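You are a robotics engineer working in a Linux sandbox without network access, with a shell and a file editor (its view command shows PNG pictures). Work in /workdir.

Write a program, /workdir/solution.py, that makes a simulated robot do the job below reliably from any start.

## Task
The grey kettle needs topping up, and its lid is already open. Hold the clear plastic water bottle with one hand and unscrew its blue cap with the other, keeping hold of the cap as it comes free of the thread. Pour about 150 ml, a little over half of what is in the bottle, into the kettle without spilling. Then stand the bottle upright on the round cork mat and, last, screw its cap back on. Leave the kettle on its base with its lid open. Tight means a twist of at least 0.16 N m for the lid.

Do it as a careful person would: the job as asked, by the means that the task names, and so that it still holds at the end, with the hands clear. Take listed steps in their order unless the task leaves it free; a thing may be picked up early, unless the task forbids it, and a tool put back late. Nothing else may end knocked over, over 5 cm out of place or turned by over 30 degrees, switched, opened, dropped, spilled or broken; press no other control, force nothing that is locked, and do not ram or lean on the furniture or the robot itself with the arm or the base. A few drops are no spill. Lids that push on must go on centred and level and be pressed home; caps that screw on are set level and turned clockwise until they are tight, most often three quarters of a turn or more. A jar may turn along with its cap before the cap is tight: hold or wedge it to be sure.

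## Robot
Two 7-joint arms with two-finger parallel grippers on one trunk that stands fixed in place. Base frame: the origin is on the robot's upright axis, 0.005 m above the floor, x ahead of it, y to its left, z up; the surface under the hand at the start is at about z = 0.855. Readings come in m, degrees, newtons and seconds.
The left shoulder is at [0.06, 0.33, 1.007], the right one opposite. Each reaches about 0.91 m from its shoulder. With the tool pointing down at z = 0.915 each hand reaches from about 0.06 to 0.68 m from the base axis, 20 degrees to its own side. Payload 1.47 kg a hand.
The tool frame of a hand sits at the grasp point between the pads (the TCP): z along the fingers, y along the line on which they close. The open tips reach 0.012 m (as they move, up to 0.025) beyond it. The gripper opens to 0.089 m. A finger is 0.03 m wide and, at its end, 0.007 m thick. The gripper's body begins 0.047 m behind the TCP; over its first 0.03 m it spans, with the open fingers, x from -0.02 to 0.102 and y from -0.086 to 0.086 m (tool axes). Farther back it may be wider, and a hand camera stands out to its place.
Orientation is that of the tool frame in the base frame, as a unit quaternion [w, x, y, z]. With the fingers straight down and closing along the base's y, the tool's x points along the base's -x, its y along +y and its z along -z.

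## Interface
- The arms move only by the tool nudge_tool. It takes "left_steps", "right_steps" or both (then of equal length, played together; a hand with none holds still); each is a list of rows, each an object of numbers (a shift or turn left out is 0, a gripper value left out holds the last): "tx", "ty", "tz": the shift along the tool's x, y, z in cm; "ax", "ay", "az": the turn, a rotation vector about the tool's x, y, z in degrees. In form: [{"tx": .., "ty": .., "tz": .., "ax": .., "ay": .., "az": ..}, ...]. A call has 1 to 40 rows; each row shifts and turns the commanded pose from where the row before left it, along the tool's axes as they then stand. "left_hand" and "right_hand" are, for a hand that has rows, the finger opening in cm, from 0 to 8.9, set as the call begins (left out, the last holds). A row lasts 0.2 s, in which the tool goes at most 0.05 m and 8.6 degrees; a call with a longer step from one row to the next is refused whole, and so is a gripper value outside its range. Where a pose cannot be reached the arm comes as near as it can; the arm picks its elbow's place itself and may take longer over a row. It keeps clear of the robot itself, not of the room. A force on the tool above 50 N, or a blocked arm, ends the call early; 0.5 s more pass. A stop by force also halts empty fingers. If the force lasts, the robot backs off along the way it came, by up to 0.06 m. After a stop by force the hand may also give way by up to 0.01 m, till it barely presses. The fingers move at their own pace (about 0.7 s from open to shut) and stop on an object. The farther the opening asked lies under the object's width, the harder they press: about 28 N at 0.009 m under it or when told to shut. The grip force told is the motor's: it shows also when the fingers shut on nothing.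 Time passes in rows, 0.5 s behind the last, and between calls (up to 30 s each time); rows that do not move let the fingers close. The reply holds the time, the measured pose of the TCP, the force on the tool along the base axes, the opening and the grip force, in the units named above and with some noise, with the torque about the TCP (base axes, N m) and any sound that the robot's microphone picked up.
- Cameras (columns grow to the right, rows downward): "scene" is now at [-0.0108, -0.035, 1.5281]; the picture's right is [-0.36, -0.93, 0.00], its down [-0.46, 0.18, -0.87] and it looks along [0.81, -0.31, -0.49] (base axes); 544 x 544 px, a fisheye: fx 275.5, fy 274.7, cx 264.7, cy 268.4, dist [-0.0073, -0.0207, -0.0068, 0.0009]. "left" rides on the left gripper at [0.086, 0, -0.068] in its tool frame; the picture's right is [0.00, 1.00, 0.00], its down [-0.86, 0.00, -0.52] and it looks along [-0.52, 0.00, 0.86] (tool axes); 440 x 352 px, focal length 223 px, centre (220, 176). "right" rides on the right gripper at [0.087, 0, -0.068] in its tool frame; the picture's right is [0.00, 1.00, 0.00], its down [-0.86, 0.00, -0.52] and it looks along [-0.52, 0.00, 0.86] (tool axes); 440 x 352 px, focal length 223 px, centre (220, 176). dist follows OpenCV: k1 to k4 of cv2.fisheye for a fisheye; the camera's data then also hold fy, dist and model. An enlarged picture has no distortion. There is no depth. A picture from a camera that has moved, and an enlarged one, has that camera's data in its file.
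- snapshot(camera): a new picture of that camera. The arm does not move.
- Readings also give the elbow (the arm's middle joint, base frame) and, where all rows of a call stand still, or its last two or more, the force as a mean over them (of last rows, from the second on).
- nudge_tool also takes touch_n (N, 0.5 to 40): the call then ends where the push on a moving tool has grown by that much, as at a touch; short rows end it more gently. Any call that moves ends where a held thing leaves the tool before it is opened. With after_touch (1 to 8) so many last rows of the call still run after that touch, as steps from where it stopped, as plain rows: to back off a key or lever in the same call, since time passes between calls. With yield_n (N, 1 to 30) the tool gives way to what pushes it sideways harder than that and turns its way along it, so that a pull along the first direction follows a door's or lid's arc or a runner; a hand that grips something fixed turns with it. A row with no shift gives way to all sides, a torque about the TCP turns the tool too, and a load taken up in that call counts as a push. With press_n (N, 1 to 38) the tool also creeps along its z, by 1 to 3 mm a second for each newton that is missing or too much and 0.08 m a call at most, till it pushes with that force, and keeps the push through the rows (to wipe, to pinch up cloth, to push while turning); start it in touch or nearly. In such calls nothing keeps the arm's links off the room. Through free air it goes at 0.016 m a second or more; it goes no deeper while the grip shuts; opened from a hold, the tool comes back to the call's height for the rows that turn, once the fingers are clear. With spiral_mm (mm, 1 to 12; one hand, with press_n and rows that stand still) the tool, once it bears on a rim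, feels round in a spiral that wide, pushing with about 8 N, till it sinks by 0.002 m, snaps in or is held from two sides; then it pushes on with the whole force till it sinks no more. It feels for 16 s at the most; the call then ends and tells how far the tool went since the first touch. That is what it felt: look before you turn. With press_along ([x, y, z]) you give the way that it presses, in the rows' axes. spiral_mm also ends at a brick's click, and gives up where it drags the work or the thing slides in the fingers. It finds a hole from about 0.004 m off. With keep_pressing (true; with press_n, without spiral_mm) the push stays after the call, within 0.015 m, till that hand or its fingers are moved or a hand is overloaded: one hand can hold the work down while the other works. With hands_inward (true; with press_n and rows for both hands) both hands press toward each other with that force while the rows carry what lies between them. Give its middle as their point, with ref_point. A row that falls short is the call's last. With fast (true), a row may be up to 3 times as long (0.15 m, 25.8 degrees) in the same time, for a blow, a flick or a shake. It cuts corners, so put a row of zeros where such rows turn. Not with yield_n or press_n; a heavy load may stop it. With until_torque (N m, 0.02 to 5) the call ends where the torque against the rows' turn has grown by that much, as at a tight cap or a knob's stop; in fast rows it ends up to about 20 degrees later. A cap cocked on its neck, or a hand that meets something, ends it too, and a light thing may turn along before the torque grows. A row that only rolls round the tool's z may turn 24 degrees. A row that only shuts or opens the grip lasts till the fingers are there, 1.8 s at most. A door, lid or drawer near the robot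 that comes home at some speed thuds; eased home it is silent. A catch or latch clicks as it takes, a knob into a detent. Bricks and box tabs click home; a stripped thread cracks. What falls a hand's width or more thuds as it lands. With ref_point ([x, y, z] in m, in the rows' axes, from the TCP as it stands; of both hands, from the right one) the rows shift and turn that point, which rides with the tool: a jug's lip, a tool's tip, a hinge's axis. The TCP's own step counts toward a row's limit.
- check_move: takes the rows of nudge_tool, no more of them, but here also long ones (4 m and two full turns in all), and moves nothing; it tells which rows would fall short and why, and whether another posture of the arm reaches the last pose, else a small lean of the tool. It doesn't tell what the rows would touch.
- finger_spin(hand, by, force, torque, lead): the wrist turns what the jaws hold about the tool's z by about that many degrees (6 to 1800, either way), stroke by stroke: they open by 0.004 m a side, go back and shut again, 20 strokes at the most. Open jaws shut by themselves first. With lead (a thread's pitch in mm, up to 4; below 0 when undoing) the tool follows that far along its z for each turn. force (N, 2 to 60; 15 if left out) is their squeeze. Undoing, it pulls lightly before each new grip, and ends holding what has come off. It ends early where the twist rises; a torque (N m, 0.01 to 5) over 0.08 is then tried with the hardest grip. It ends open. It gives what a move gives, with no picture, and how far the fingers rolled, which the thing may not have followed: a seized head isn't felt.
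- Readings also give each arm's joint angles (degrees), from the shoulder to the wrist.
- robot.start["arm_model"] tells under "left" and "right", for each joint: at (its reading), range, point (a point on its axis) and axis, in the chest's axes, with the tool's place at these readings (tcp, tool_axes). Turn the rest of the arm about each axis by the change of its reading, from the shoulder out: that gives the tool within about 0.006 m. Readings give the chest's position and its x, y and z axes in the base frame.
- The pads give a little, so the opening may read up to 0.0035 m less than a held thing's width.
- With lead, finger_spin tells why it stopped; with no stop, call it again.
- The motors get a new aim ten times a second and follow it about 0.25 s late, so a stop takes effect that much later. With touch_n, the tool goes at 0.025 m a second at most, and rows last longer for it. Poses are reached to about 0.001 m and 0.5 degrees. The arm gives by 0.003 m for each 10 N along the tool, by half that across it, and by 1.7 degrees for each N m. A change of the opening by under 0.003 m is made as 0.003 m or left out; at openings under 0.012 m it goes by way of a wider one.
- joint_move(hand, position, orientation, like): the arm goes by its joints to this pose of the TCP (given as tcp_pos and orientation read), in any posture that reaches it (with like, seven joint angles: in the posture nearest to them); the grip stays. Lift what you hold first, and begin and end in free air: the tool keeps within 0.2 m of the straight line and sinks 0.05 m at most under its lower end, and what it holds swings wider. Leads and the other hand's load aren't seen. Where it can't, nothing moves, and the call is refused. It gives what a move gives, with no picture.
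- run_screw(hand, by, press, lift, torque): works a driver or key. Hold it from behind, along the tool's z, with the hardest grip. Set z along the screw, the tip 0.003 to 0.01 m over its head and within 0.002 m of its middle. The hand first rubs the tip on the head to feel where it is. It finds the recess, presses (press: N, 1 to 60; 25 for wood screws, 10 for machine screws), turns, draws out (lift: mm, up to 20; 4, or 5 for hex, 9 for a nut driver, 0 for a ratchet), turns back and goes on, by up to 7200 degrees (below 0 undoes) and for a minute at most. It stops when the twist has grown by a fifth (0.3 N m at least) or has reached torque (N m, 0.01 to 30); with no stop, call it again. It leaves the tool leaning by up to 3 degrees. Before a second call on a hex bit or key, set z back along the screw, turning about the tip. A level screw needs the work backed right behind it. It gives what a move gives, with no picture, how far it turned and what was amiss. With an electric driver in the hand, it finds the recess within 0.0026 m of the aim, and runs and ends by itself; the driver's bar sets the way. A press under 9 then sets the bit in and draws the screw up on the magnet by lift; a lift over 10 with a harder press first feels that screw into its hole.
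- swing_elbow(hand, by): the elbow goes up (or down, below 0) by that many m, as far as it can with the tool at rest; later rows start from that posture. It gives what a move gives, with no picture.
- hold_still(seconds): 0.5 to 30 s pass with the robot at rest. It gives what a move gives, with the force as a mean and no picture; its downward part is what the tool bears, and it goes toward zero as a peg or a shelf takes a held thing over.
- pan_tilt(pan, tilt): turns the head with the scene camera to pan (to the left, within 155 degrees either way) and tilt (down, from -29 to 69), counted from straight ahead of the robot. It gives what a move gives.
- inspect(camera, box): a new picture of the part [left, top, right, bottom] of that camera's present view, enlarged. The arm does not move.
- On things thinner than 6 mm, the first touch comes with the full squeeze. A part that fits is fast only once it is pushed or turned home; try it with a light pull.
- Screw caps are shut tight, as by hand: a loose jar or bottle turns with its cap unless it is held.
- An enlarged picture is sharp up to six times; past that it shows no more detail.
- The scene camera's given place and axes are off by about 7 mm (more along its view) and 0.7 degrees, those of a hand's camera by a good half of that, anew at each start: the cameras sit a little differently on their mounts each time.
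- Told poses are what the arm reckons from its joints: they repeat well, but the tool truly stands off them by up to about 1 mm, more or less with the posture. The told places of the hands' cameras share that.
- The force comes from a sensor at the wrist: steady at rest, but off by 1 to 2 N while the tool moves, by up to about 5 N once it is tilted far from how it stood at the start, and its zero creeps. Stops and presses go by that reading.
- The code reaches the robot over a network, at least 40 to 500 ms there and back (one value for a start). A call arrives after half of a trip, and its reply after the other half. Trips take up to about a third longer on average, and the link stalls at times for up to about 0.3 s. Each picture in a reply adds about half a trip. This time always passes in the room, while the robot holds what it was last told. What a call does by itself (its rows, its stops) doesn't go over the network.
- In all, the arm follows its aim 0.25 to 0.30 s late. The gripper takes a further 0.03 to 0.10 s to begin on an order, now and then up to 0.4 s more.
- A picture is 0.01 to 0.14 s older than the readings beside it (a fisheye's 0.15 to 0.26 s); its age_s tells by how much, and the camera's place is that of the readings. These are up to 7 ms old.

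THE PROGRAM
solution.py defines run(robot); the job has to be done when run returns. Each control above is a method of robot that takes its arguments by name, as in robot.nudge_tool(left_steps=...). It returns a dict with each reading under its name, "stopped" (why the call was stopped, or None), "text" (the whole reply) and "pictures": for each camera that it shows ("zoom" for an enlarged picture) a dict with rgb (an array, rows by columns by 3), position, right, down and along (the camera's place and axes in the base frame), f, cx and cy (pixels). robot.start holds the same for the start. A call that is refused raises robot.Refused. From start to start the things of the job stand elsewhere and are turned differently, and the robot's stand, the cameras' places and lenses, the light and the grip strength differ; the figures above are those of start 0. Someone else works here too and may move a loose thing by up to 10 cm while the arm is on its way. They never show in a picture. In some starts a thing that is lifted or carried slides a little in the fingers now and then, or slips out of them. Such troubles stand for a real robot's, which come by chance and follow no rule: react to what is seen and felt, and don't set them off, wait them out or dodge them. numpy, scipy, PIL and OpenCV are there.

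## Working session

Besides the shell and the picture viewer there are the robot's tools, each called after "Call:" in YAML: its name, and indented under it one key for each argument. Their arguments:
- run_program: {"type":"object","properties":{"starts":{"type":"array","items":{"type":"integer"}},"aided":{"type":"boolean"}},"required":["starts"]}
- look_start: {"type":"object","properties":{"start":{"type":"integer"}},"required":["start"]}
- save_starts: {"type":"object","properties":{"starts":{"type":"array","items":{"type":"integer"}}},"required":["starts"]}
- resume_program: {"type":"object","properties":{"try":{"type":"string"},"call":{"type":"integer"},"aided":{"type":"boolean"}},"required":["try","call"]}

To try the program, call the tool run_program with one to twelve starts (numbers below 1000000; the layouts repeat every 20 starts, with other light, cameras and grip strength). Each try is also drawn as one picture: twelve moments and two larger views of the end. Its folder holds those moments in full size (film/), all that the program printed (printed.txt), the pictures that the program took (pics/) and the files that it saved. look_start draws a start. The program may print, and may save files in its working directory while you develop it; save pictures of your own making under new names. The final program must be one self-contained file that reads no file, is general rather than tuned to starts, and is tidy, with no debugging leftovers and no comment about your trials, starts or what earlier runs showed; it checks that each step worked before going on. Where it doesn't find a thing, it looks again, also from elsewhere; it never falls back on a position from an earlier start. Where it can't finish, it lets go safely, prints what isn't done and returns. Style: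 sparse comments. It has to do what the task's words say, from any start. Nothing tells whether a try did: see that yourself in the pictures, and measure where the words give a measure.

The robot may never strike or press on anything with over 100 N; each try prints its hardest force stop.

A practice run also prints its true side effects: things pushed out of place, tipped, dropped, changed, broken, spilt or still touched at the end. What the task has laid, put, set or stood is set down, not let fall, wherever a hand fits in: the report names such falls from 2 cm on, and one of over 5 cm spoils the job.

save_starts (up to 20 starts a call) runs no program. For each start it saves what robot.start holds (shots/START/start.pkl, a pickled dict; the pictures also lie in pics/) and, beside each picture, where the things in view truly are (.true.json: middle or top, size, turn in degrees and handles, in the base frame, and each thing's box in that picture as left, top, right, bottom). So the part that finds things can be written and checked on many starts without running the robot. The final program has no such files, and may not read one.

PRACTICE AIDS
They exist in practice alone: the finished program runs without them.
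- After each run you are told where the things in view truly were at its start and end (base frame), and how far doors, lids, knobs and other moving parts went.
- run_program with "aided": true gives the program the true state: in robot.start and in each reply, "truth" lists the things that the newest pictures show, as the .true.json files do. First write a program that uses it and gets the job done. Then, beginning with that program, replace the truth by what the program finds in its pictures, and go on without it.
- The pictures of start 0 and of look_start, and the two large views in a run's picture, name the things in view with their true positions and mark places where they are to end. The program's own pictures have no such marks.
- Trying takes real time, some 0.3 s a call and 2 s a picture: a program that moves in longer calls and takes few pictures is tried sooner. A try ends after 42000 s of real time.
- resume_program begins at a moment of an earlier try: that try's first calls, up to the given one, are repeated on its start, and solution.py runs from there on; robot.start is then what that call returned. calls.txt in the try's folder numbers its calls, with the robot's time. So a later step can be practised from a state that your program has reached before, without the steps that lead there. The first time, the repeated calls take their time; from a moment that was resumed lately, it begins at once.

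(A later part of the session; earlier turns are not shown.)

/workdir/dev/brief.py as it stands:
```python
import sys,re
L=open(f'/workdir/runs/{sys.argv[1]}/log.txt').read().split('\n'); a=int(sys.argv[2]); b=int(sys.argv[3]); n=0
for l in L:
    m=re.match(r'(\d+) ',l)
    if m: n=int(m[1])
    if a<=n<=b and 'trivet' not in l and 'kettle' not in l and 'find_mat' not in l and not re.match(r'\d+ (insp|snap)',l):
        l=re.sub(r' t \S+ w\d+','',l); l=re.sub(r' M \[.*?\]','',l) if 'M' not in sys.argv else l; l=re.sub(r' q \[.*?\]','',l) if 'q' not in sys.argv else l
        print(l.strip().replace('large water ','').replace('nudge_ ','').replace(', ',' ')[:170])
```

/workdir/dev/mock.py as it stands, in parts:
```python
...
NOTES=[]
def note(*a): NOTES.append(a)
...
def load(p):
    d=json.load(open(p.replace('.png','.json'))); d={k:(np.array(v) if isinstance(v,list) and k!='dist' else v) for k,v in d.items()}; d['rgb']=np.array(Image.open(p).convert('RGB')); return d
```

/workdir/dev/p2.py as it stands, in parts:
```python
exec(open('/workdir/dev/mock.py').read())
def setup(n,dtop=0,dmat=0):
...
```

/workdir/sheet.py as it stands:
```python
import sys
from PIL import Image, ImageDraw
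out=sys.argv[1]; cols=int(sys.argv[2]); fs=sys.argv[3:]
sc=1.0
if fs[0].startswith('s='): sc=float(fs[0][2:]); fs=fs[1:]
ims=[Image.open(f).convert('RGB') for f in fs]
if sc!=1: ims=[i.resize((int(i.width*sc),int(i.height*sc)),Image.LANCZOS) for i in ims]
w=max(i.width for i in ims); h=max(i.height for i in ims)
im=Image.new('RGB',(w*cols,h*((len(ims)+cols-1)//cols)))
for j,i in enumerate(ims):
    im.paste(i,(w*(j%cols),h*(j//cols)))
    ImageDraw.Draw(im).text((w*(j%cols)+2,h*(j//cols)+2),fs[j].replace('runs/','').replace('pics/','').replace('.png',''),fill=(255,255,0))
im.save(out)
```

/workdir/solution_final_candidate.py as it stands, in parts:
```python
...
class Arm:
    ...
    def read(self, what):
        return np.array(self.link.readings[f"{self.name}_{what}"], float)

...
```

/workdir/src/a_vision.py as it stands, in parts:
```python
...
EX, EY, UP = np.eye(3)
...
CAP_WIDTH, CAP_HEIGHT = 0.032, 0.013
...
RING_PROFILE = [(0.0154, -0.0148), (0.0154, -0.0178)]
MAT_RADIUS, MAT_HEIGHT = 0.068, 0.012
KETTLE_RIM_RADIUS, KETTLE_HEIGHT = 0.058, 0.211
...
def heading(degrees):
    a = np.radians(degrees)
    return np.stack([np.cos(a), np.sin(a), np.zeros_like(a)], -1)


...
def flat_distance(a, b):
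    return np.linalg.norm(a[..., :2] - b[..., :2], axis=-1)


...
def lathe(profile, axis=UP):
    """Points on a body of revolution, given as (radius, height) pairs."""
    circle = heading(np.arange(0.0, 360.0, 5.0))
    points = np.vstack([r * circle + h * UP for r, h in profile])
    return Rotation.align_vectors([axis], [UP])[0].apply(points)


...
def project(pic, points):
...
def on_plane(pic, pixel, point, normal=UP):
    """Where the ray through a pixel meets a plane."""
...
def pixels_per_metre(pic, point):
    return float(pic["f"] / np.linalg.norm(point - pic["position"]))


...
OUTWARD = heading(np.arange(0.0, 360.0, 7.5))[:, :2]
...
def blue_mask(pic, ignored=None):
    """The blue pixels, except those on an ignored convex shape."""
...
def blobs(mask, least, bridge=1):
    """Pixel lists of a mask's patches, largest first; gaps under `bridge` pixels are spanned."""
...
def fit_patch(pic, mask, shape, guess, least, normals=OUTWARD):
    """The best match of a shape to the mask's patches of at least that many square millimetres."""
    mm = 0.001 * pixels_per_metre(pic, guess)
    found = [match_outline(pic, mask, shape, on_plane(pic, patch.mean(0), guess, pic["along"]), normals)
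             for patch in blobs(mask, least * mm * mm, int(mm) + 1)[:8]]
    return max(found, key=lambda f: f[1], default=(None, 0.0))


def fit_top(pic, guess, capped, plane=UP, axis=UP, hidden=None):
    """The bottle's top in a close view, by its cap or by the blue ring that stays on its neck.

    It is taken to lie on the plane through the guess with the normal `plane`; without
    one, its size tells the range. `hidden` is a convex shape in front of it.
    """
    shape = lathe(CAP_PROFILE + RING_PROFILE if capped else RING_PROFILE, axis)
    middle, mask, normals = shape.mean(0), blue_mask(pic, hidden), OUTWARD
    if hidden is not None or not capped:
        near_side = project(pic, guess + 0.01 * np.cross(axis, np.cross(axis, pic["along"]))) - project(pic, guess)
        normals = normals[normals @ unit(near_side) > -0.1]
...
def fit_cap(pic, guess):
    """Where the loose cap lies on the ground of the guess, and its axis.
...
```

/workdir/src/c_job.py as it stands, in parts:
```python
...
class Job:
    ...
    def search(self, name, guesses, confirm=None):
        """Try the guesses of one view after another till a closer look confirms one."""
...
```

```bash
cd /workdir && for s in 161 167 163 158; do echo "=== $s"; grep -n -E "T lid|\* (pick|lay|EMULATE|wears|fit_cap)|left the tool|thud|pan_ti" runs/028_start$s/log.txt | sed -E 's/ t [0-9.]+ w[0-9]+//; s/ M \[[^]]*\]//; s/ q \[[^]]*\]//; s/ F \[[^]]*\]//; s/ +/ /g' | cut -c1-130 | awk '/T lid/{l=$0; next} {if(l) print l; l=""; print}' | tail -48; done
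```

```text
=== 161
3: T lid [0.399, -0.023, 1.107] 122.0 0
7:3 pan_ti pan=0 tilt=45
94: T lid [0.399, -0.022, 1.123] 60.0 1
95: * EMULATE step_aside
105: T lid [0.443, 0.143, 0.866] -127.0 180
109: * wears_cap 0.0015
120: * fit_cap [0.4382 0.1422 0.8771] 0.748 [0. 0. 1.]
124: * fit_cap [0.4408 0.1428 0.8629] 0.6796 [-0.6428 0.766 0. ]
128: * fit_cap [0.4441 0.1432 0.8652] 0.7132 [-0.9848 0.1736 0. ]
132: * fit_cap [0.4448 0.1435 0.8768] 0.7456 [0. 0. 1.]
136: * fit_cap [0.4444 0.1438 0.8739] 0.7496 [0. 0. 1.]
138: * pick [0.4425 0.1429 0.8589] [-0. -0. -1.] lean 55.0 twist -45.0 0.95
148: T lid [0.44, 0.151, 0.915] -134.0 140
149: * lay [0.4992 0.1329 0.9405] yaw -74.4391 lean -35.0 0.9818
159: T lid [0.486, 0.15, 0.876] -164.0 90
167: * fit_cap [0.488 0.15 0.8767] 0.5409 [-0.342 0.9397 0. ]
168:88 pan_ti pan=25 tilt=50
171: * fit_cap [0.5002 0.1547 0.8583] 0.5577 [-0.1736 0.9848 0. ]
175: * fit_cap [0.485 0.1455 0.8627] 0.5355 [-0.6428 0.766 0. ]
177:94 pan_ti pan=-25 tilt=50
180: * fit_cap [0.5035 0.1529 0.8603] 0.5922 [-0.342 0.9397 0. ]
184: * fit_cap [0.4846 0.1451 0.8618] 0.5571 [-0.6428 0.766 0. ]
188: * fit_cap [0.488 0.1511 0.8649] 0.5093 [-0.1736 0.9848 0. ]
190:102 pan_ti pan=0 tilt=30
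193: * fit_cap [0.4877 0.1534 0.8778] 0.5479 [-0.342 0.9397 0. ]
197: * fit_cap [0.4853 0.1511 0.8871] 0.6906 [-0.342 0.9397 0. ]
201: * fit_cap [0.4854 0.1456 0.8647] 0.5672 [-0.6428 0.766 0. ]
205: * fit_cap [0.487 0.1512 0.8648] 0.5177 [-0.342 0.9397 0. ]
210: * fit_cap [0.4897 0.1492 0.8818] 0.6649 [-0.342 0.9397 0. ]
214: * fit_cap [0.4847 0.1452 0.8627] 0.5556 [-0.6428 0.766 0. ]
218: * fit_cap [0.487 0.1515 0.8641] 0.4882 [-0.342 0.9397 0. ]
=== 167
3: T lid [0.342, 0.015, 1.098] 92.0 0
7:3 pan_ti pan=0 tilt=45
70: T lid [0.34, 0.016, 1.138] 43.0 0
71:36 nudge_ left=23 [0.4102, 0.2077, 1.1772] o 0.0195 !! ['heard: thud', 'stopped in row 14 (left hand): the held thing left the 
76: T lid [0.372, 0.184, 0.858] -155.0 180
78: * wears_cap 0.0014
89: * fit_cap [0.3637 0.1815 0.8674] 0.6728 [0. 0. 1.]
93: * fit_cap [0.3775 0.1829 0.8614] 0.7031 [0. 0. 1.]
97: * fit_cap [0.3679 0.1787 0.864 ] 0.7382 [0. 0. 1.]
101: * fit_cap [0.3714 0.179 0.8493] 0.7112 [0.5 0.866 0. ]
105: * fit_cap [0.3717 0.1787 0.8507] 0.726 [0.342 0.9397 0. ]
107: * pick [0.3725 0.1827 0.8511] [-0.342 -0.9397 -0. ] lean 55.0 twist -84.7702 0.401
117: T lid [0.376, 0.194, 0.911] -172.0 125
118: * lay [0.5 0.43 0.9331] yaw -37.1805 lean -35.0 0.9165
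126: T lid [0.484, 0.441, 0.867] -125.0 90
135: * fit_cap [0.4918 0.454 0.8478] 0.5685 [-0.866 0.5 0. ]
139: * fit_cap [0.4876 0.4403 0.856 ] 0.5681 [-0.766 0.6428 0. ]
143: * fit_cap [0.4816 0.4364 0.8556] 0.5073 [-0.866 0.5 0. ]
145:79 pan_ti pan=25 tilt=50
148: * fit_cap [0.483 0.4447 0.8678] 0.645 [-0.766 0.6428 0. ]
152: * fit_cap [0.4879 0.44 0.8542] 0.5581 [-0.766 0.6428 0. ]
156: * fit_cap [0.4812 0.4362 0.856 ] 0.5221 [-0.766 0.6428 0. ]
158:87 pan_ti pan=-25 tilt=50
161: * fit_cap [0.4635 0.4339 0.8774] 0.6091 [-0.766 0.6428 0. ]
165: * fit_cap [0.488 0.4403 0.8562] 0.5682 [-0.766 0.6428 0. ]
169: * fit_cap [0.4815 0.4374 0.8524] 0.5091 [-0.766 0.6428 0. ]
171:95 pan_ti pan=0 tilt=30
174: * fit_cap [0.4785 0.4397 0.8658] 0.64 [-0.766 0.6428 0. ]
178: * fit_cap [0.4878 0.4404 0.8548] 0.518 [-0.766 0.6428 0. ]
183: * fit_cap [0.4837 0.4454 0.8597] 0.5612 [-0.766 0.6428 0. ]
187: * fit_cap [0.4906 0.4366 0.85 ] 0.5306 [-0.9848 0.1736 0. ]
192: * fit_cap [0.4825 0.4395 0.8522] 0.563 [-0.766 0.6428 0. ]
196: * fit_cap [0.4878 0.4402 0.8554] 0.5588 [-0.766 0.6428 0. ]
200: * fit_cap [0.4811 0.437 0.8534] 0.5081 [-0.866 0.5 0. ]
=== 163
3: T lid [0.602, 0.124, 1.104] 127.0 0
7:3 pan_ti pan=0 tilt=45
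170: T lid [0.46, 0.399, 1.18] 21.0 1
190: * EMULATE screw_on
201: T lid [0.37, 0.465, 0.864] 24.0 180
205: * wears_cap 0.0017
215: * fit_cap [0.3778 0.4752 0.848 ] 0.6559 [-0.766 0.6428 0. ]
219: * fit_cap [0.3701 0.4709 0.8725] 0.7714 [0. 0. 1.]
223: * fit_cap [0.3743 0.4612 0.8697] 0.7331 [0. 0. 1.]
227: * fit_cap [0.376 0.4674 0.8732] 0.7847 [0. 0. 1.]
231: * fit_cap [0.3757 0.4676 0.8717] 0.7653 [0. 0. 1.]
233: * pick [0.3707 0.4653 0.8565] [-0. -0. -1.] lean 55.0 twist 75.0 0.9167
243: T lid [0.372, 0.456, 0.913] 20.0 139
244: * lay [ 0.4005 -0.0671 0.9381] yaw -99.6579 lean -35.0 0.8388
252: T lid [0.402, -0.046, 0.873] 168.0 90
261: * fit_cap [ 0.4049 -0.0474 0.8671] 0.6719 [0.1736 0.9848 0. ]
265: * fit_cap [ 0.4065 -0.0461 0.8695] 0.6858 [0.1736 0.9848 0. ]
269: * fit_cap [ 0.4006 -0.0514 0.8714] 0.5953 [0.1736 0.9848 0. ]
273: * fit_cap [ 0.4058 -0.05 0.8695] 0.54 [0.1736 0.9848 0. ]
275:136 pan_ti pan=25 tilt=50
278: * fit_cap [ 0.4051 -0.0457 0.8699] 0.6903 [0.1736 0.9848 0. ]
282: * fit_cap [ 0.4064 -0.0458 0.8703] 0.6609 [0.1736 0.9848 0. ]
286: * fit_cap [ 0.4011 -0.0509 0.8724] 0.5527 [0.1736 0.9848 0. ]
290: * fit_cap [ 0.4062 -0.0494 0.868 ] 0.5558 [0.1736 0.9848 0. ]
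294: * fit_cap [ 0.4053 -0.0496 0.8682] 0.5585 [0.1736 0.9848 0. ]
296: * pick [ 0.4032 -0.0472 0.8565] [0.1736 0.9848 0. ] lean 55.0 twist -52.2738 0.9419
307: T lid [0.403, -0.045, 0.92] 166.0 49
308: * lay [ 0.4022 -0.0681 0.9381] yaw -139.6579 lean -35.0 0.9922
316: T lid [0.41, -0.059, 0.864] 121.0 0
323:163 pan_ti pan=0 tilt=45
326: * fit_cap [ 0.4036 -0.0585 0.8716] 0.7462 [0. 0. 1.]
330: * fit_cap [ 0.4166 -0.0578 0.8658] 0.8059 [0. 0. 1.]
334: * fit_cap [ 0.4101 -0.0639 0.8685] 0.7992 [0. 0. 1.]
338: * fit_cap [ 0.4154 -0.0639 0.8673] 0.7915 [0. 0. 1.]
342: * fit_cap [ 0.4155 -0.0634 0.8659] 0.7858 [0. 0. 1.]
344: * pick [ 0.4124 -0.0597 0.8565] [0. 0. 1.] lean 14.0 twist -15.0 0.9833
356: T lid [0.411, -0.059, 1.148] 121.0 0
357:180 nudge_ left=17 [0.3571, 0.4293, 1.3021] o 0.0204 !! ['heard: thud, thud, thud', 'stopped in row 17 (left hand): the held t
358:181 nudge_ left=1 [0.357, 0.4292, 1.3022] o 0.0204 !! ['heard: thud, thud, thud']
360: * wears_cap 0.0016
365:187 pan_ti pan=25 tilt=50
367:189 pan_ti pan=-25 tilt=50
369:191 pan_ti pan=0 tilt=30
=== 158
82: * wears_cap 0.0017
92: * fit_cap [0.44 0.2397 0.893 ] 0.7327 [0. 0. 1.]
96: * fit_cap [0.4471 0.2348 0.8723] 0.7816 [0. 0. 1.]
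100: * fit_cap [0.444 0.2425 0.8733] 0.7708 [0. 0. 1.]
104: * fit_cap [0.4423 0.2377 0.8712] 0.7921 [0. 0. 1.]
108: * fit_cap [0.4424 0.2377 0.8711] 0.8038 [0. 0. 1.]
110: * pick [0.447 0.2394 0.8684] [0. 0. 1.] lean 0.0 twist -15.0 0.9833
161: T lid [0.359, 0.43, 1.292] 120.0 0
166: * lay [0.4 0.43 0.9504] yaw 106.405 lean 0.0 0.988
174: T lid [0.4, 0.429, 0.875] -153.0 0
183: * fit_cap [0.3904 0.425 0.8985] 0.7808 [0. 0. 1.]
187: * fit_cap [0.4027 0.4261 0.8766] 0.8105 [0. 0. 1.]
191: * fit_cap [0.3963 0.4305 0.8736] 0.798 [0. 0. 1.]
195: * fit_cap [0.398 0.426 0.875] 0.7853 [0. 0. 1.]
199: * fit_cap [0.3973 0.4257 0.8721] 0.7951 [0. 0. 1.]
201: * pick [0.4005 0.4291 0.8684] [0. 0. 1.] lean 0.0 twist -15.0 0.9833
210: T lid [0.399, 0.429, 0.931] -153.0 0
211:112 nudge_ left=9 [0.4, 0.4293, 1.0685] o 0.0199 !! ['heard: thud', 'stopped in row 5 (left hand): the held thing left the too
212: T lid [0.409, 0.429, 0.875] -29.0 180
216: * wears_cap 0.0014
222: * fit_cap [0.3982 0.4234 0.9031] 0.6828 [0. 0. 1.]
226: * fit_cap [0.4118 0.4257 0.8781] 0.7072 [0. 0. 1.]
230: * fit_cap [0.4048 0.4313 0.8742] 0.7417 [0.6428 0.766 0. ]
234: * fit_cap [0.4066 0.4256 0.877 ] 0.6916 [0. 0. 1.]
238: * fit_cap [0.4058 0.4255 0.8742] 0.7109 [0. 0. 1.]
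240: * pick [0.4098 0.4282 0.8684] [-0. -0. -1.] lean 55.0 twist 75.0 0.9167
250: T lid [0.41, 0.417, 0.927] -18.0 125
251: * lay [0.4 0.43 0.9504] yaw 106.405 lean -35.0 0.997
259: T lid [0.407, 0.411, 0.884] 17.0 89
268: * fit_cap [0.4872 0.493 0.7854] 0.5606 [-0.766 0.6428 0. ]
272: * fit_cap [0.4088 0.4065 0.8787] 0.6458 [-0.342 0.9397 0. ]
276: * fit_cap [0.4012 0.4153 0.8726] 0.514 [-0.342 0.9397 0. ]
278:151 pan_ti pan=25 tilt=50
281: * fit_cap [0.4038 0.4197 0.8912] 0.586 [-0.342 0.9397 0. ]
285: * fit_cap [0.4091 0.4066 0.8793] 0.6483 [-0.342 0.9397 0. ]
289: * fit_cap [0.4018 0.4147 0.8745] 0.5497 [-0.342 0.9397 0. ]
291:159 pan_ti pan=-25 tilt=50
294: * fit_cap [0.4075 0.4093 0.8987] 0.5008 [-0.1736 0.9848 0. ]
295:162 pan_ti pan=0 tilt=30
298: * fit_cap [0.3977 0.4131 0.9057] 0.6012 [-0.342 0.9397 0. ]
302: * fit_cap [0.409 0.4059 0.877 ] 0.6291 [-0.342 0.9397 0. ]
306: * fit_cap [0.4014 0.4149 0.8726] 0.5247 [-0.342 0.9397 0. ]
311: * fit_cap [0.414 0.411 0.8788] 0.6383 [-0.342 0.9397 0. ]
315: * fit_cap [0.4087 0.4056 0.8758] 0.6158 [-0.342 0.9397 0. ]
319: * fit_cap [0.4022 0.4147 0.8769] 0.5443 [-0.342 0.9397 0. ]
324: * fit_cap [0.4102 0.4175 0.8715] 0.5833 [-0.342 0.9397 0. ]
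328: * fit_cap [0.4089 0.4066 0.8791] 0.6272 [-0.342 0.9397 0. ]
332: * fit_cap [0.4022 0.4148 0.8764] 0.5294 [-0.342 0.9397 0. ]
```

```bash
cd /workdir && cat dev/fitcap.py; cat dev/picsof.py; grep -n "def fit_cap" -A24 src/a_vision.py
```

```text
import json
exec(open('src/a_vision.py').read())
from PIL import Image
np.set_printoptions(precision=4,suppress=True,linewidth=170)
def load(p):
    d={k:(np.array(v) if isinstance(v,list) else v) for k,v in json.load(open(p+'.json')).items()}; d['rgb']=np.array(Image.open(p+'.png').convert('RGB')); return d
if __name__=='__main__':
  for p,g in [('runs/006_start4/pics/008_zoom',[.422,-.032,1.1225]),('runs/003_start0/pics/041_zoom',[.43,.03,1.1225])]:
    pic=load(p); patch=blobs(blue_mask(pic),300,7)[0]
    n=heading(np.arange(0,360,5.))[:,:2]; seen=((cv2.convexHull(patch.astype(np.int32))[:,0]+.5)@n.T).max(0)+.3
    def prof(x):
        f=x[3]; return [(.016-f+f*np.sin(a),-f+f*np.cos(a)) for a in np.radians([0,30,60,90])]+[(.016,-.013),(x[4],x[5])]
    def res(x): return ((project(pic,lathe(prof(x))+g+x[:3])@n.T).max(0)-seen)
    r=least_squares(res,[0,0,0,.002,.0155,-.018],x_scale=.001); print(r.x,np.abs(r.fun).mean(),pic['f'],np.linalg.norm(g-pic['position']),pic['along'])
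"""picsof.py run pattern : picture files whose following log lines match"""
import re,glob,sys
def pics(run,pattern):
    L=open(f'/workdir/runs/{run}/log.txt').read().split('\n')
    files=sorted(f for f in glob.glob(f'/workdir/runs/{run}/pics/*.png') if '/000_' not in f)
    k=-1; out=[]
    for l in L:
        if re.match(r'\d+ (inspec|snapsh)',l): k+=1
        elif pattern in l and k>=0 and k<len(files): out.append((files[k],l))
    return out
if __name__=='__main__':
    for f,l in pics(sys.argv[1],sys.argv[2]): print(f,l)
226:def fit_cap(pic, guess):
227-    """Where the loose cap lies on the ground of the guess, and its axis.
228-
229-    The axis points up if the closed end does, down if the hollow shows and is level for a cap on its side.
230-    """
231-    mask, drum = blue_mask(pic), [(0.0156, -0.006), (0.0156, 0.006)]
232-    centre, score, axis = max(((*fit_patch(pic, mask, lathe(drum, axis), guess + 0.01 * UP, 250), axis)
233-                               for axis in (UP, *heading(np.arange(0.0, 180.0, 10.0)))), key=lambda f: f[1])
234-    note('fit_cap', centre, score, axis)  #DEV
235-    if score < 0.55:
236-        return None, None
237-    middle = 0.5 * (CAP_HEIGHT if axis[2] else CAP_WIDTH) * UP
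238-    place = on_plane(pic, project(pic, centre), guess + middle) - middle
239-    rim, within = (sample(np.log(channels(pic)[2] + 10), pic, place + lathe([(r, CAP_HEIGHT)])[None])
240-                   for r in (0.0145, 0.012))
241-    note('rim', np.median(rim - within))  #DEV
242-    return place, -axis if np.median(rim - within) > 0.08 else axis
243-
244-
245-def wears_cap(pic, top):
246-    """Whether a solid blue patch, not just the thin ring, lies at the bottle's top."""
247-    depth = cv2.distanceTransform(blue_mask(pic), cv2.DIST_L2, 5) / pixels_per_metre(pic, top)
248-    note('wears_cap', sample(depth, pic, top + lathe([(0.004, -0.005), (0.011, -0.005)])[None]).max())  #DEV
249-    return sample(depth, pic, top + lathe([(0.004, -0.005), (0.011, -0.005)])[None]).max() > 0.006
250-
```

```bash
cd /workdir && cat > dev/capset.py <<'E'
"""collect (picture, true centre, yaw, tilt) of all fit_cap calls"""
import re,glob,pickle,ast
out=[]
for run in sorted(glob.glob('/workdir/runs/0[2-9]*')):
    try: L=open(run+'/log.txt').read().split('\n')
    except OSError: continue
    files=sorted(f for f in glob.glob(run+'/pics/*.png') if '/000_' not in f); k=-1; lid=None; cam=None
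    for l in L:
        if re.match(r'\d+ (inspec|snapsh)',l): k+=1; cam=re.search(r'camera=(\w+)',l)[1]
        elif 'T lid' in l:
            m=re.search(r'(\[.*\]) (\S+) (\S+)',l); lid=(ast.literal_eval(m[1]),float(m[2]),float(m[3]))
        elif '* fit_cap' in l and k<len(files): out.append((files[k],cam,*lid))
pickle.dump(out,open('/workdir/dev/capset.pkl','wb')); print(len(out))
import collections; print(collections.Counter((c,round(t/90)*90) for _,c,_,_,t in out))
E
python3 dev/capset.py; cat > /tmp/v.py <<'E'
exec(open('/workdir/dev/mock.py').read())
S=[s for s in pickle.load(open('dev/capset.pkl','rb')) if 60<s[4]<120 and '028' in s[0] and s[1]=='left']
seen={}
for s in S: seen.setdefault(s[0].split('/')[3],[]).append(s)
T=[s for v in seen.values() for s in v[:2]][:16]
out=np.zeros((4*200,8*200,3),np.uint8)
for i,(f,cam,c,yaw,tilt) in enumerate(T):
    pic=load(f); c=np.array(c); NOTES.clear(); fit_cap(pic,c-.016*UP); _,ce,sc,ax=NOTES[0]
    u=project(pic,ce); r=int(.026*pixels_per_metre(pic,c)); im=pic['rgb'].copy(); m=np.repeat(blue_mask(pic)[...,None]*255,3,2).astype(np.uint8)
    cv2.polylines(m,[cv2.convexHull(project(pic,ce+lathe([(0.0156, -0.006), (0.0156, 0.006)],ax)).astype(np.int32))],True,(255,0,0),1)
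    for k,a in enumerate((np.clip(im*1.5,0,255).astype(np.uint8),m)):
        t=cv2.resize(cv2.getRectSubPix(a,(2*r,2*r),tuple(map(float,u))),(200,200)); cv2.putText(t,'%s %.2f'%(f.split('/')[3][-3:],sc),(2,14),0,.5,(0,255,0))
        out[i//4*200:i//4*200+200,(i%4*2+k)*200:(i%4*2+k)*200+200]=t
Image.fromarray(out).save('/tmp/v.png')
E
python3 /tmp/v.py
```

```text
495
Counter({('left', 0): 234, ('left', 90): 97, ('scene', 0): 61, ('left', 180): 58, ('scene', 90): 30, ('scene', 180): 15})
```

View /tmp/v.png

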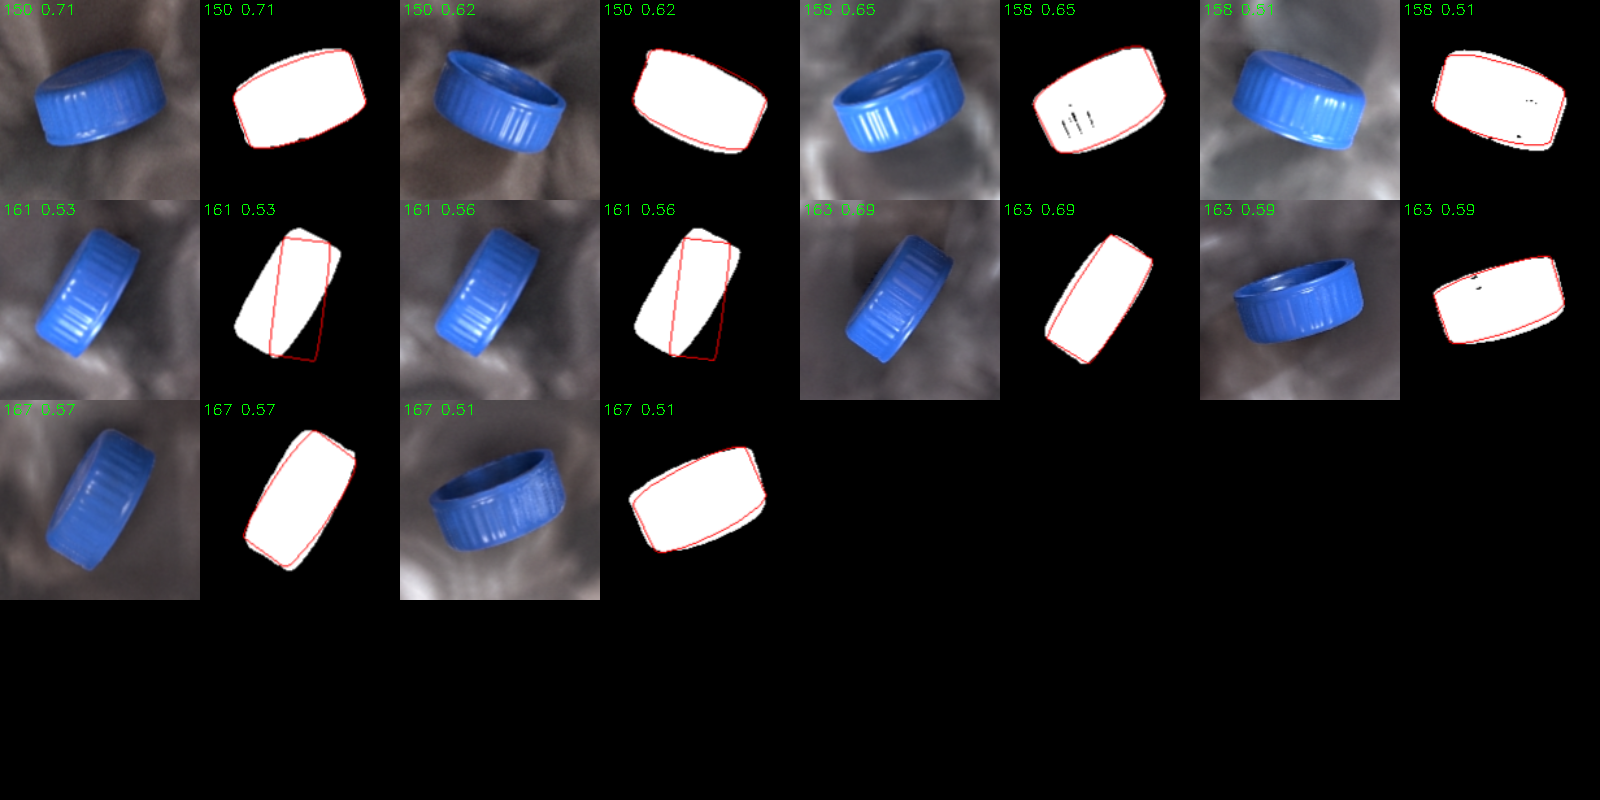

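```bash
cd /workdir && python3 - <<'E'
p='src/a_vision.py'; s=open(p).read()
a=s.index("    mask, drum = blue_mask(pic), [(0.0156"); b=s.index("    rim, within = (sample")
s=s[:a]+'''    mm = 0.001 * pixels_per_metre(pic, guess)

    def fit(patch, axis):
        extent = ((patch + 0.5) @ OUTWARD.T).max(0)
        middle = 0.5 * (CAP_HEIGHT if axis[2] else CAP_WIDTH) * UP
        centre = on_plane(pic, 2 * extent @ OUTWARD / len(OUTWARD), guess + middle)
        excess = (extent - (project(pic, centre + lathe(DRUM_PROFILE, axis)) @ OUTWARD.T).max(0)) / mm
        return np.hypot(excess.std(), 0.3 * excess.mean()), centre - middle, axis

    hulls = [cv2.convexHull(patch)[:, 0] for patch in blobs(blue_mask(pic), 250 * mm * mm)[:8]]
    fits = [fit(hull, axis) for hull in hulls for axis in (UP, *heading(np.arange(0.0, 180.0, 5.0)))]
    misfit, place, axis = min(fits, key=lambda f: f[0], default=(np.inf, None, None))
    note('fit_cap', place, misfit, axis)  #DEV
    if misfit > 1.5:
        return None, None
'''+s[b:]
s=s.replace("MAT_RADIUS, MAT_HEIGHT =","DRUM_PROFILE = [(0.015, -0.0065), (0.016, -0.0055), (0.016, 0.0055), (0.015, 0.0065)]\nMAT_RADIUS, MAT_HEIGHT =",1)
open(p,'w').write(s)
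E
cat > dev/tcap.py <<'E'
exec(open('/workdir/dev/mock.py').read())
import collections
R=collections.defaultdict(list)
for f,cam,c,yaw,tilt in pickle.load(open('dev/capset.pkl','rb')):
    pic=load(f); c=np.array(c); k=round(tilt/90); g=c-(.016 if k==1 else .0065)*UP; NOTES.clear(); p,ax=fit_cap(pic,g); mis=NOTES[0][2]
    rim=NOTES[1][1] if len(NOTES)>1 else np.nan
    if p is None or 1-ax[2]!=k: print(f[14:],cam,tilt,'%.2f'%mis,ax,'%.2f'%rim)
    if p is not None: R[cam,k].append((mis,1000*flat_distance(p,c),rim))
for k,v in sorted(R.items()): print(k,len(v),*[np.percentile(x,[0,50,95,100]) for x in np.array(v).T])
E
python3 dev/tcap.py
```

```text
022_start68/pics/094_zoom.png scene 1.0 2.35 None nan
022_start68/pics/096_zoom.png left 1.0 inf None nan
022_start68/pics/097_zoom.png left 1.0 inf None nan
022_start76/pics/059_zoom.png scene 0.0 3.16 None nan
022_start76/pics/061_zoom.png left 0.0 inf None nan
022_start76/pics/063_zoom.png left 0.0 inf None nan
022_start90/pics/115_zoom.png scene 147.0 3.09 None nan
022_start90/pics/117_zoom.png left 147.0 inf None nan
022_start90/pics/118_zoom.png left 147.0 inf None nan
023_start71/pics/114_zoom.png scene 0.0 0.30 [0.82 0.57 0.  ] -0.05
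023_start71/pics/178_zoom.png scene 0.0 0.32 [0.77 0.64 0.  ] -0.04
023_start71/pics/240_zoom.png scene 0.0 0.31 [0.77 0.64 0.  ] -0.04
023_start71/pics/300_zoom.png scene 0.0 0.31 [0.77 0.64 0.  ] -0.05
023_start76/pics/245_zoom.png scene 0.0 0.33 [0.77 0.64 0.  ] -0.07
023_start77/pics/059_zoom.png scene 151.0 1.05 [0. 0. 1.] 0.01
023_start77/pics/089_zoom.png scene 63.0 0.31 [-0. -0. -1.] 0.16
023_start77/pics/091_zoom.png left 63.0 0.26 [-0. -0. -1.] 0.65
023_start77/pics/094_zoom.png left 63.0 0.21 [-0. -0. -1.] 0.66
023_start77/pics/096_zoom.png left 63.0 0.28 [-0. -0. -1.] 0.84
023_start77/pics/097_zoom.png left 63.0 0.32 [-0. -0. -1.] 0.84
024_start107/pics/066_zoom.png scene 0.0 0.33 [0.77 0.64 0.  ] -0.06
025_start117/pics/102_zoom.png scene 0.0 2.00 None nan
025_start117/pics/104_zoom.png left 0.0 1.65 None nan
027_start147/pics/124_zoom.png scene 0.0 0.29 [0.77 0.64 0.  ] -0.05
028_start160/pics/077_zoom.png scene 21.0 0.80 [0.87 0.5  0.  ] -0.04
028_start160/pics/100_zoom.png scene 17.0 0.72 [0.82 0.57 0.  ] -0.08
028_start160/pics/122_zoom.png scene 12.0 0.49 [0.82 0.57 0.  ] -0.03
028_start160/pics/144_zoom.png scene 8.0 0.41 [0.87 0.5  0.  ] -0.03
('left', 0) 229 [0.12 0.2  0.35 0.49] [0.8  4.43 8.66 9.27] [-0.31 -0.17 -0.07 -0.  ]
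('left', 1) 97 [0.21 0.38 0.48 0.63] [ 0.59  4.57  7.51 33.12] [-0.13 -0.03  0.04  0.84]
('left', 2) 56 [0.16 0.27 0.48 0.69] [1.24 4.47 6.29 7.8 ] [0.18 0.73 0.85 0.87]
('scene', 0) 58 [0.17 0.33 0.51 0.8 ] [ 1.67 15.92 28.22 29.31] [-0.36 -0.18 -0.04 -0.03]
('scene', 1) 30 [0.26 0.41 0.8  0.95] [ 4.14  9.15 22.27 37.86] [-0.21 -0.08  0.03  0.16]
('scene', 2) 14 [0.25 0.41 0.72 1.05] [ 3.28 10.29 20.8  23.07] [0.01 0.23 0.38 0.42]
```

```bash
cd /workdir && python3 sheet.py /tmp/v.png 3 runs/025_start117/pics/102_zoom.png runs/025_start117/pics/104_zoom.png runs/025_start117/pics/107_zoom.png runs/028_start160/pics/077_zoom.png runs/028_start160/pics/079_zoom.png runs/022_start68/pics/094_zoom.png; for s in 160 150; do echo "=== $s"; grep -n -E "T lid|\* (pick|lay|EMULATE|wears)|left the tool|thud|pan_ti" runs/028_start$s/log.txt | sed -E 's/ t [0-9.]+ w[0-9]+//; s/ M \[[^]]*\]//; s/ q \[[^]]*\]//; s/ F \[[^]]*\]//; s/ +/ /g' | cut -c1-130 | awk '/T lid/{l=$0; next} {if(l) print l; l=""; print}' | tail -48; done
```

```text
=== 160
3: T lid [0.549, -0.025, 1.101] -75.0 0
7:3 pan_ti pan=0 tilt=45
90: T lid [0.458, 0.301, 1.177] 179.0 1
91: * EMULATE check_cap
101: T lid [0.543, 0.471, 0.865] -71.0 21
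107: * wears_cap 0.0017
136: * pick [0.5414 0.4702 0.852 ] [0. 0. 1.] lean 14.0 twist -15.0 0.9833
149: T lid [0.545, 0.467, 0.865] -71.0 17
174: * pick [0.542 0.4657 0.852 ] [0. 0. 1.] lean 14.0 twist -15.0 0.9833
186: T lid [0.546, 0.458, 0.863] -78.0 12
211: * pick [0.5427 0.4572 0.852 ] [0. 0. 1.] lean 14.0 twist -15.0 0.9833
222: T lid [0.548, 0.453, 0.862] -79.0 8
247: * pick [0.5453 0.4519 0.852 ] [0. 0. 1.] lean 14.0 twist -15.0 0.9833
259: T lid [0.551, 0.45, 0.86] -69.0 0
284: * pick [0.5482 0.4494 0.852 ] [0. 0. 1.] lean 14.0 twist -15.0 0.9833
458: T lid [0.412, 0.198, 1.113] 80.0 0
462: * wears_cap 0.0169
=== 150
3: T lid [0.415, -0.044, 1.1] 45.0 0
7:3 pan_ti pan=0 tilt=45
66: T lid [0.414, -0.044, 1.115] -5.0 0
67: * EMULATE step_aside
77: T lid [0.401, 0.08, 0.86] -97.0 180
81: * wears_cap 0.0017
186: * pick [0.4003 0.0807 0.8522] [-0.6428 -0.766 -0. ] lean 55.0 twist 86.2286 0.644
199: T lid [0.383, 0.028, 0.86] -35.0 180
223: * pick [0.3833 0.029 0.8522] [-0.6428 -0.766 -0. ] lean 55.0 twist -87.0413 0.9033
233: T lid [0.39, 0.037, 0.911] -37.0 125
234: * lay [0.4 0.03 0.9342] yaw -131.4248 lean -35.0 0.995
242: T lid [0.413, 0.045, 0.869] -42.0 90
269: * pick [0.4117 0.0448 0.8522] [0.6428 0.766 0. ] lean 55.0 twist -90.9591 0.8989
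280: T lid [0.414, 0.048, 0.919] -47.0 36
281: * lay [0.4 0.03 0.9342] yaw -131.4248 lean -35.0 0.9943
289: T lid [0.404, 0.032, 0.86] -52.0 0
316: * pick [0.4031 0.033 0.8522] [0. 0. 1.] lean 0.0 twist -15.0 0.9833
508: T lid [0.422, 0.192, 1.112] 147.0 0
514: * wears_cap 0.0162Traceback (most recent call last):
  File "/workdir/sheet.py", line 6, in <module>
    ims=[Image.open(f).convert('RGB') for f in fs]
         ~~~~~~~~~~^^^
    fp = builtins.open(filename, "rb")
FileNotFoundError: [Errno 2] No such file or directory: 'runs/025_start117/pics/107_zoom.png'
```

View /tmp/v.png

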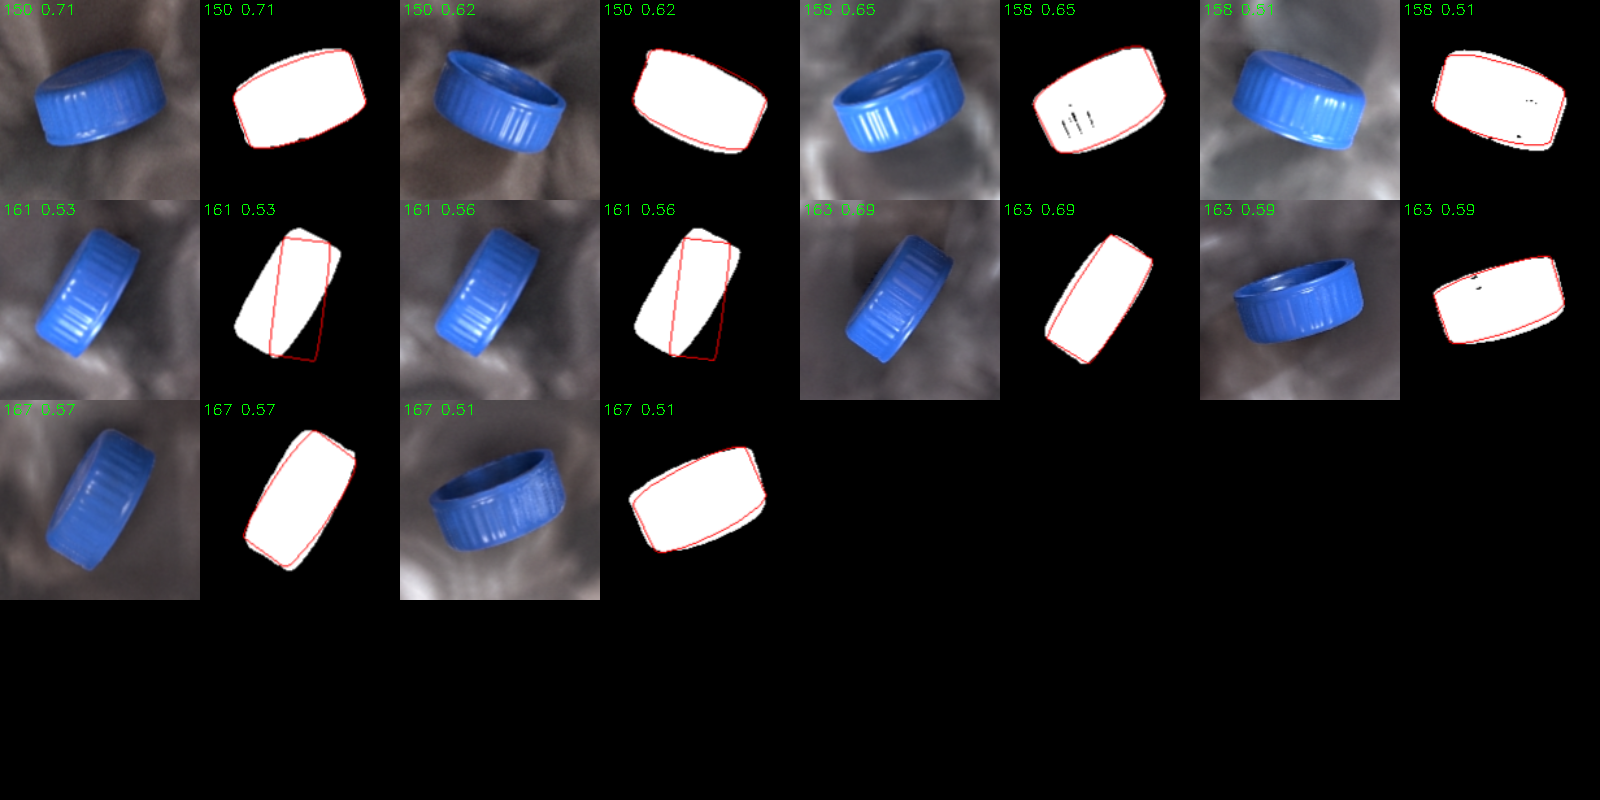

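```bash
cd /workdir && python3 dev/picsof.py 025_start117 fit_cap | cut -c1-150; python3 sheet.py /tmp/v.png 3 runs/025_start117/pics/102_zoom.png runs/025_start117/pics/104_zoom.png  runs/028_start160/pics/077_zoom.png runs/028_start160/pics/079_zoom.png runs/022_start68/pics/094_zoom.png; python3 dev/brief.py 028_start160 56 80
```

```text
/workdir/runs/025_start117/pics/102_zoom.png   * fit_cap [0.4925 0.5087 0.8987] 0.6494 [-0.766   0.6428  0.    ]
/workdir/runs/025_start117/pics/104_zoom.png   * fit_cap [0.5094 0.5851 0.9155] 0.5324 [-0.9397  0.342   0.    ]
/workdir/runs/025_start117/pics/109_zoom.png   * fit_cap [0.4833 0.5518 0.8915] 0.7304 [0. 0. 1.]
/workdir/runs/025_start117/pics/111_zoom.png   * fit_cap [0.5072 0.5776 0.8645] 0.7187 [0. 0. 1.]
/workdir/runs/025_start117/pics/114_zoom.png   * fit_cap [0.5121 0.5666 0.8659] 0.8039 [0. 0. 1.]
/workdir/runs/025_start117/pics/116_zoom.png   * fit_cap [0.5137 0.5733 0.8625] 0.6892 [0. 0. 1.]
/workdir/runs/025_start117/pics/117_zoom.png   * fit_cap [0.5135 0.5733 0.8626] 0.7336 [0. 0. 1.]
56 right=18 [0.3241 -0.4381 1.2897] F [-0.3 0.3 -0.5] o 0.0889
57 joint_  [0.3297 -0.4403 1.2902] F [0.0 -0.2 -0.1] o 0.0889
58 left_hand=5.0 left=1 [0.356 0.4293 1.3024] F [-1.13 -0.02 -0.16] o 0.0504
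59 left=1 [0.356 0.4293 1.3024] F [-1.14 -0.07 -0.19] o 0.0504
60 joint_  [0.3574 0.4292 1.3015] F [-1.2 0.0 -0.3] o 0.0504
* fit_cap [0.5538 0.4655 0.8549] 0.7136 [-0.6428  0.766   0.    ]
* rim -0.0457
63 left=11 [0.4851 0.4386 1.1668] F [-1.0 0.0 0.0] o 0.0504
* fit_cap [0.5424 0.4718 0.86  ] 0.6938 [0. 0. 1.]
* rim -0.0965
65 left=21 [0.4845 0.4431 1.1669] F [-0.2 -0.8 -0.5] o 0.0504
* fit_cap [0.5428 0.4736 0.8415] 0.7003 [-0.9848  0.1736  0.    ]
* rim -0.0533
67 left=11 [0.4832 0.4397 1.1671] F [-1.3 -0.3 -0.1] o 0.0504
* fit_cap [0.5431 0.4699 0.8666] 0.7072 [0. 0. 1.]
* rim -0.0156
* sight left [0.5414 0.4702 0.8517] bias [0.0017 0.0009 0.0002] res 0.0004
* fit_cap [0.5432 0.47   0.8665] 0.7162 [0. 0. 1.]
* rim -0.0789
* pick [0.5414 0.4702 0.852 ] [0. 0. 1.] lean 14.0 twist -15.0 0.9833
70 left=11 [0.5382 0.4704 0.8995] F [-1.2 -0.3 -0.1] o 0.0504
71 touch_n=3.0 left=21 [0.5386 0.4705 0.8917] F [-1.6 -0.5 0.2] o 0.0504 !! ["stopped in row 8 (left hand): the force on the tool changed by as much as was asked; the com
T lid [0.543 0.471 0.865] -72.0 20
72 left=1 [0.5381 0.4693 0.8948] F [-1.3 -0.4 -0.1] o 0.0504
T lid [0.543 0.47 0.865] -71.0 20
73 left_hand=2.0 left=1 [0.5381 0.4706 0.895] F [-1.24 -0.17 -0.13] o 0.0205
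T lid [0.544 0.467 0.865] -72.0 19
T lid [0.544 0.467 0.865] -71.0 18
* cap edge 0.0395
* overhang 0.0184
75 left=3 [0.5382 0.4701 0.9338] F [-1.1 -0.2 -0.1] o 0.0205
T lid [0.545 0.467 0.865] -71.0 17
76 left_hand=5.0 left=1 [0.5383 0.47 0.9338] F [-1.05 -0.21 0.06] o 0.0504
77 left=9 [0.5387 0.4698 1.1549] F [-0.8 -0.2 -0.7] o 0.0504
78 left=8 [0.3573 0.4283 1.3003] F [-0.9 0.2 -0.2] o 0.0504
79 joint_  [0.3577 0.429 1.3017] F [-1.1 -0.3 -0.5] o 0.0504
```

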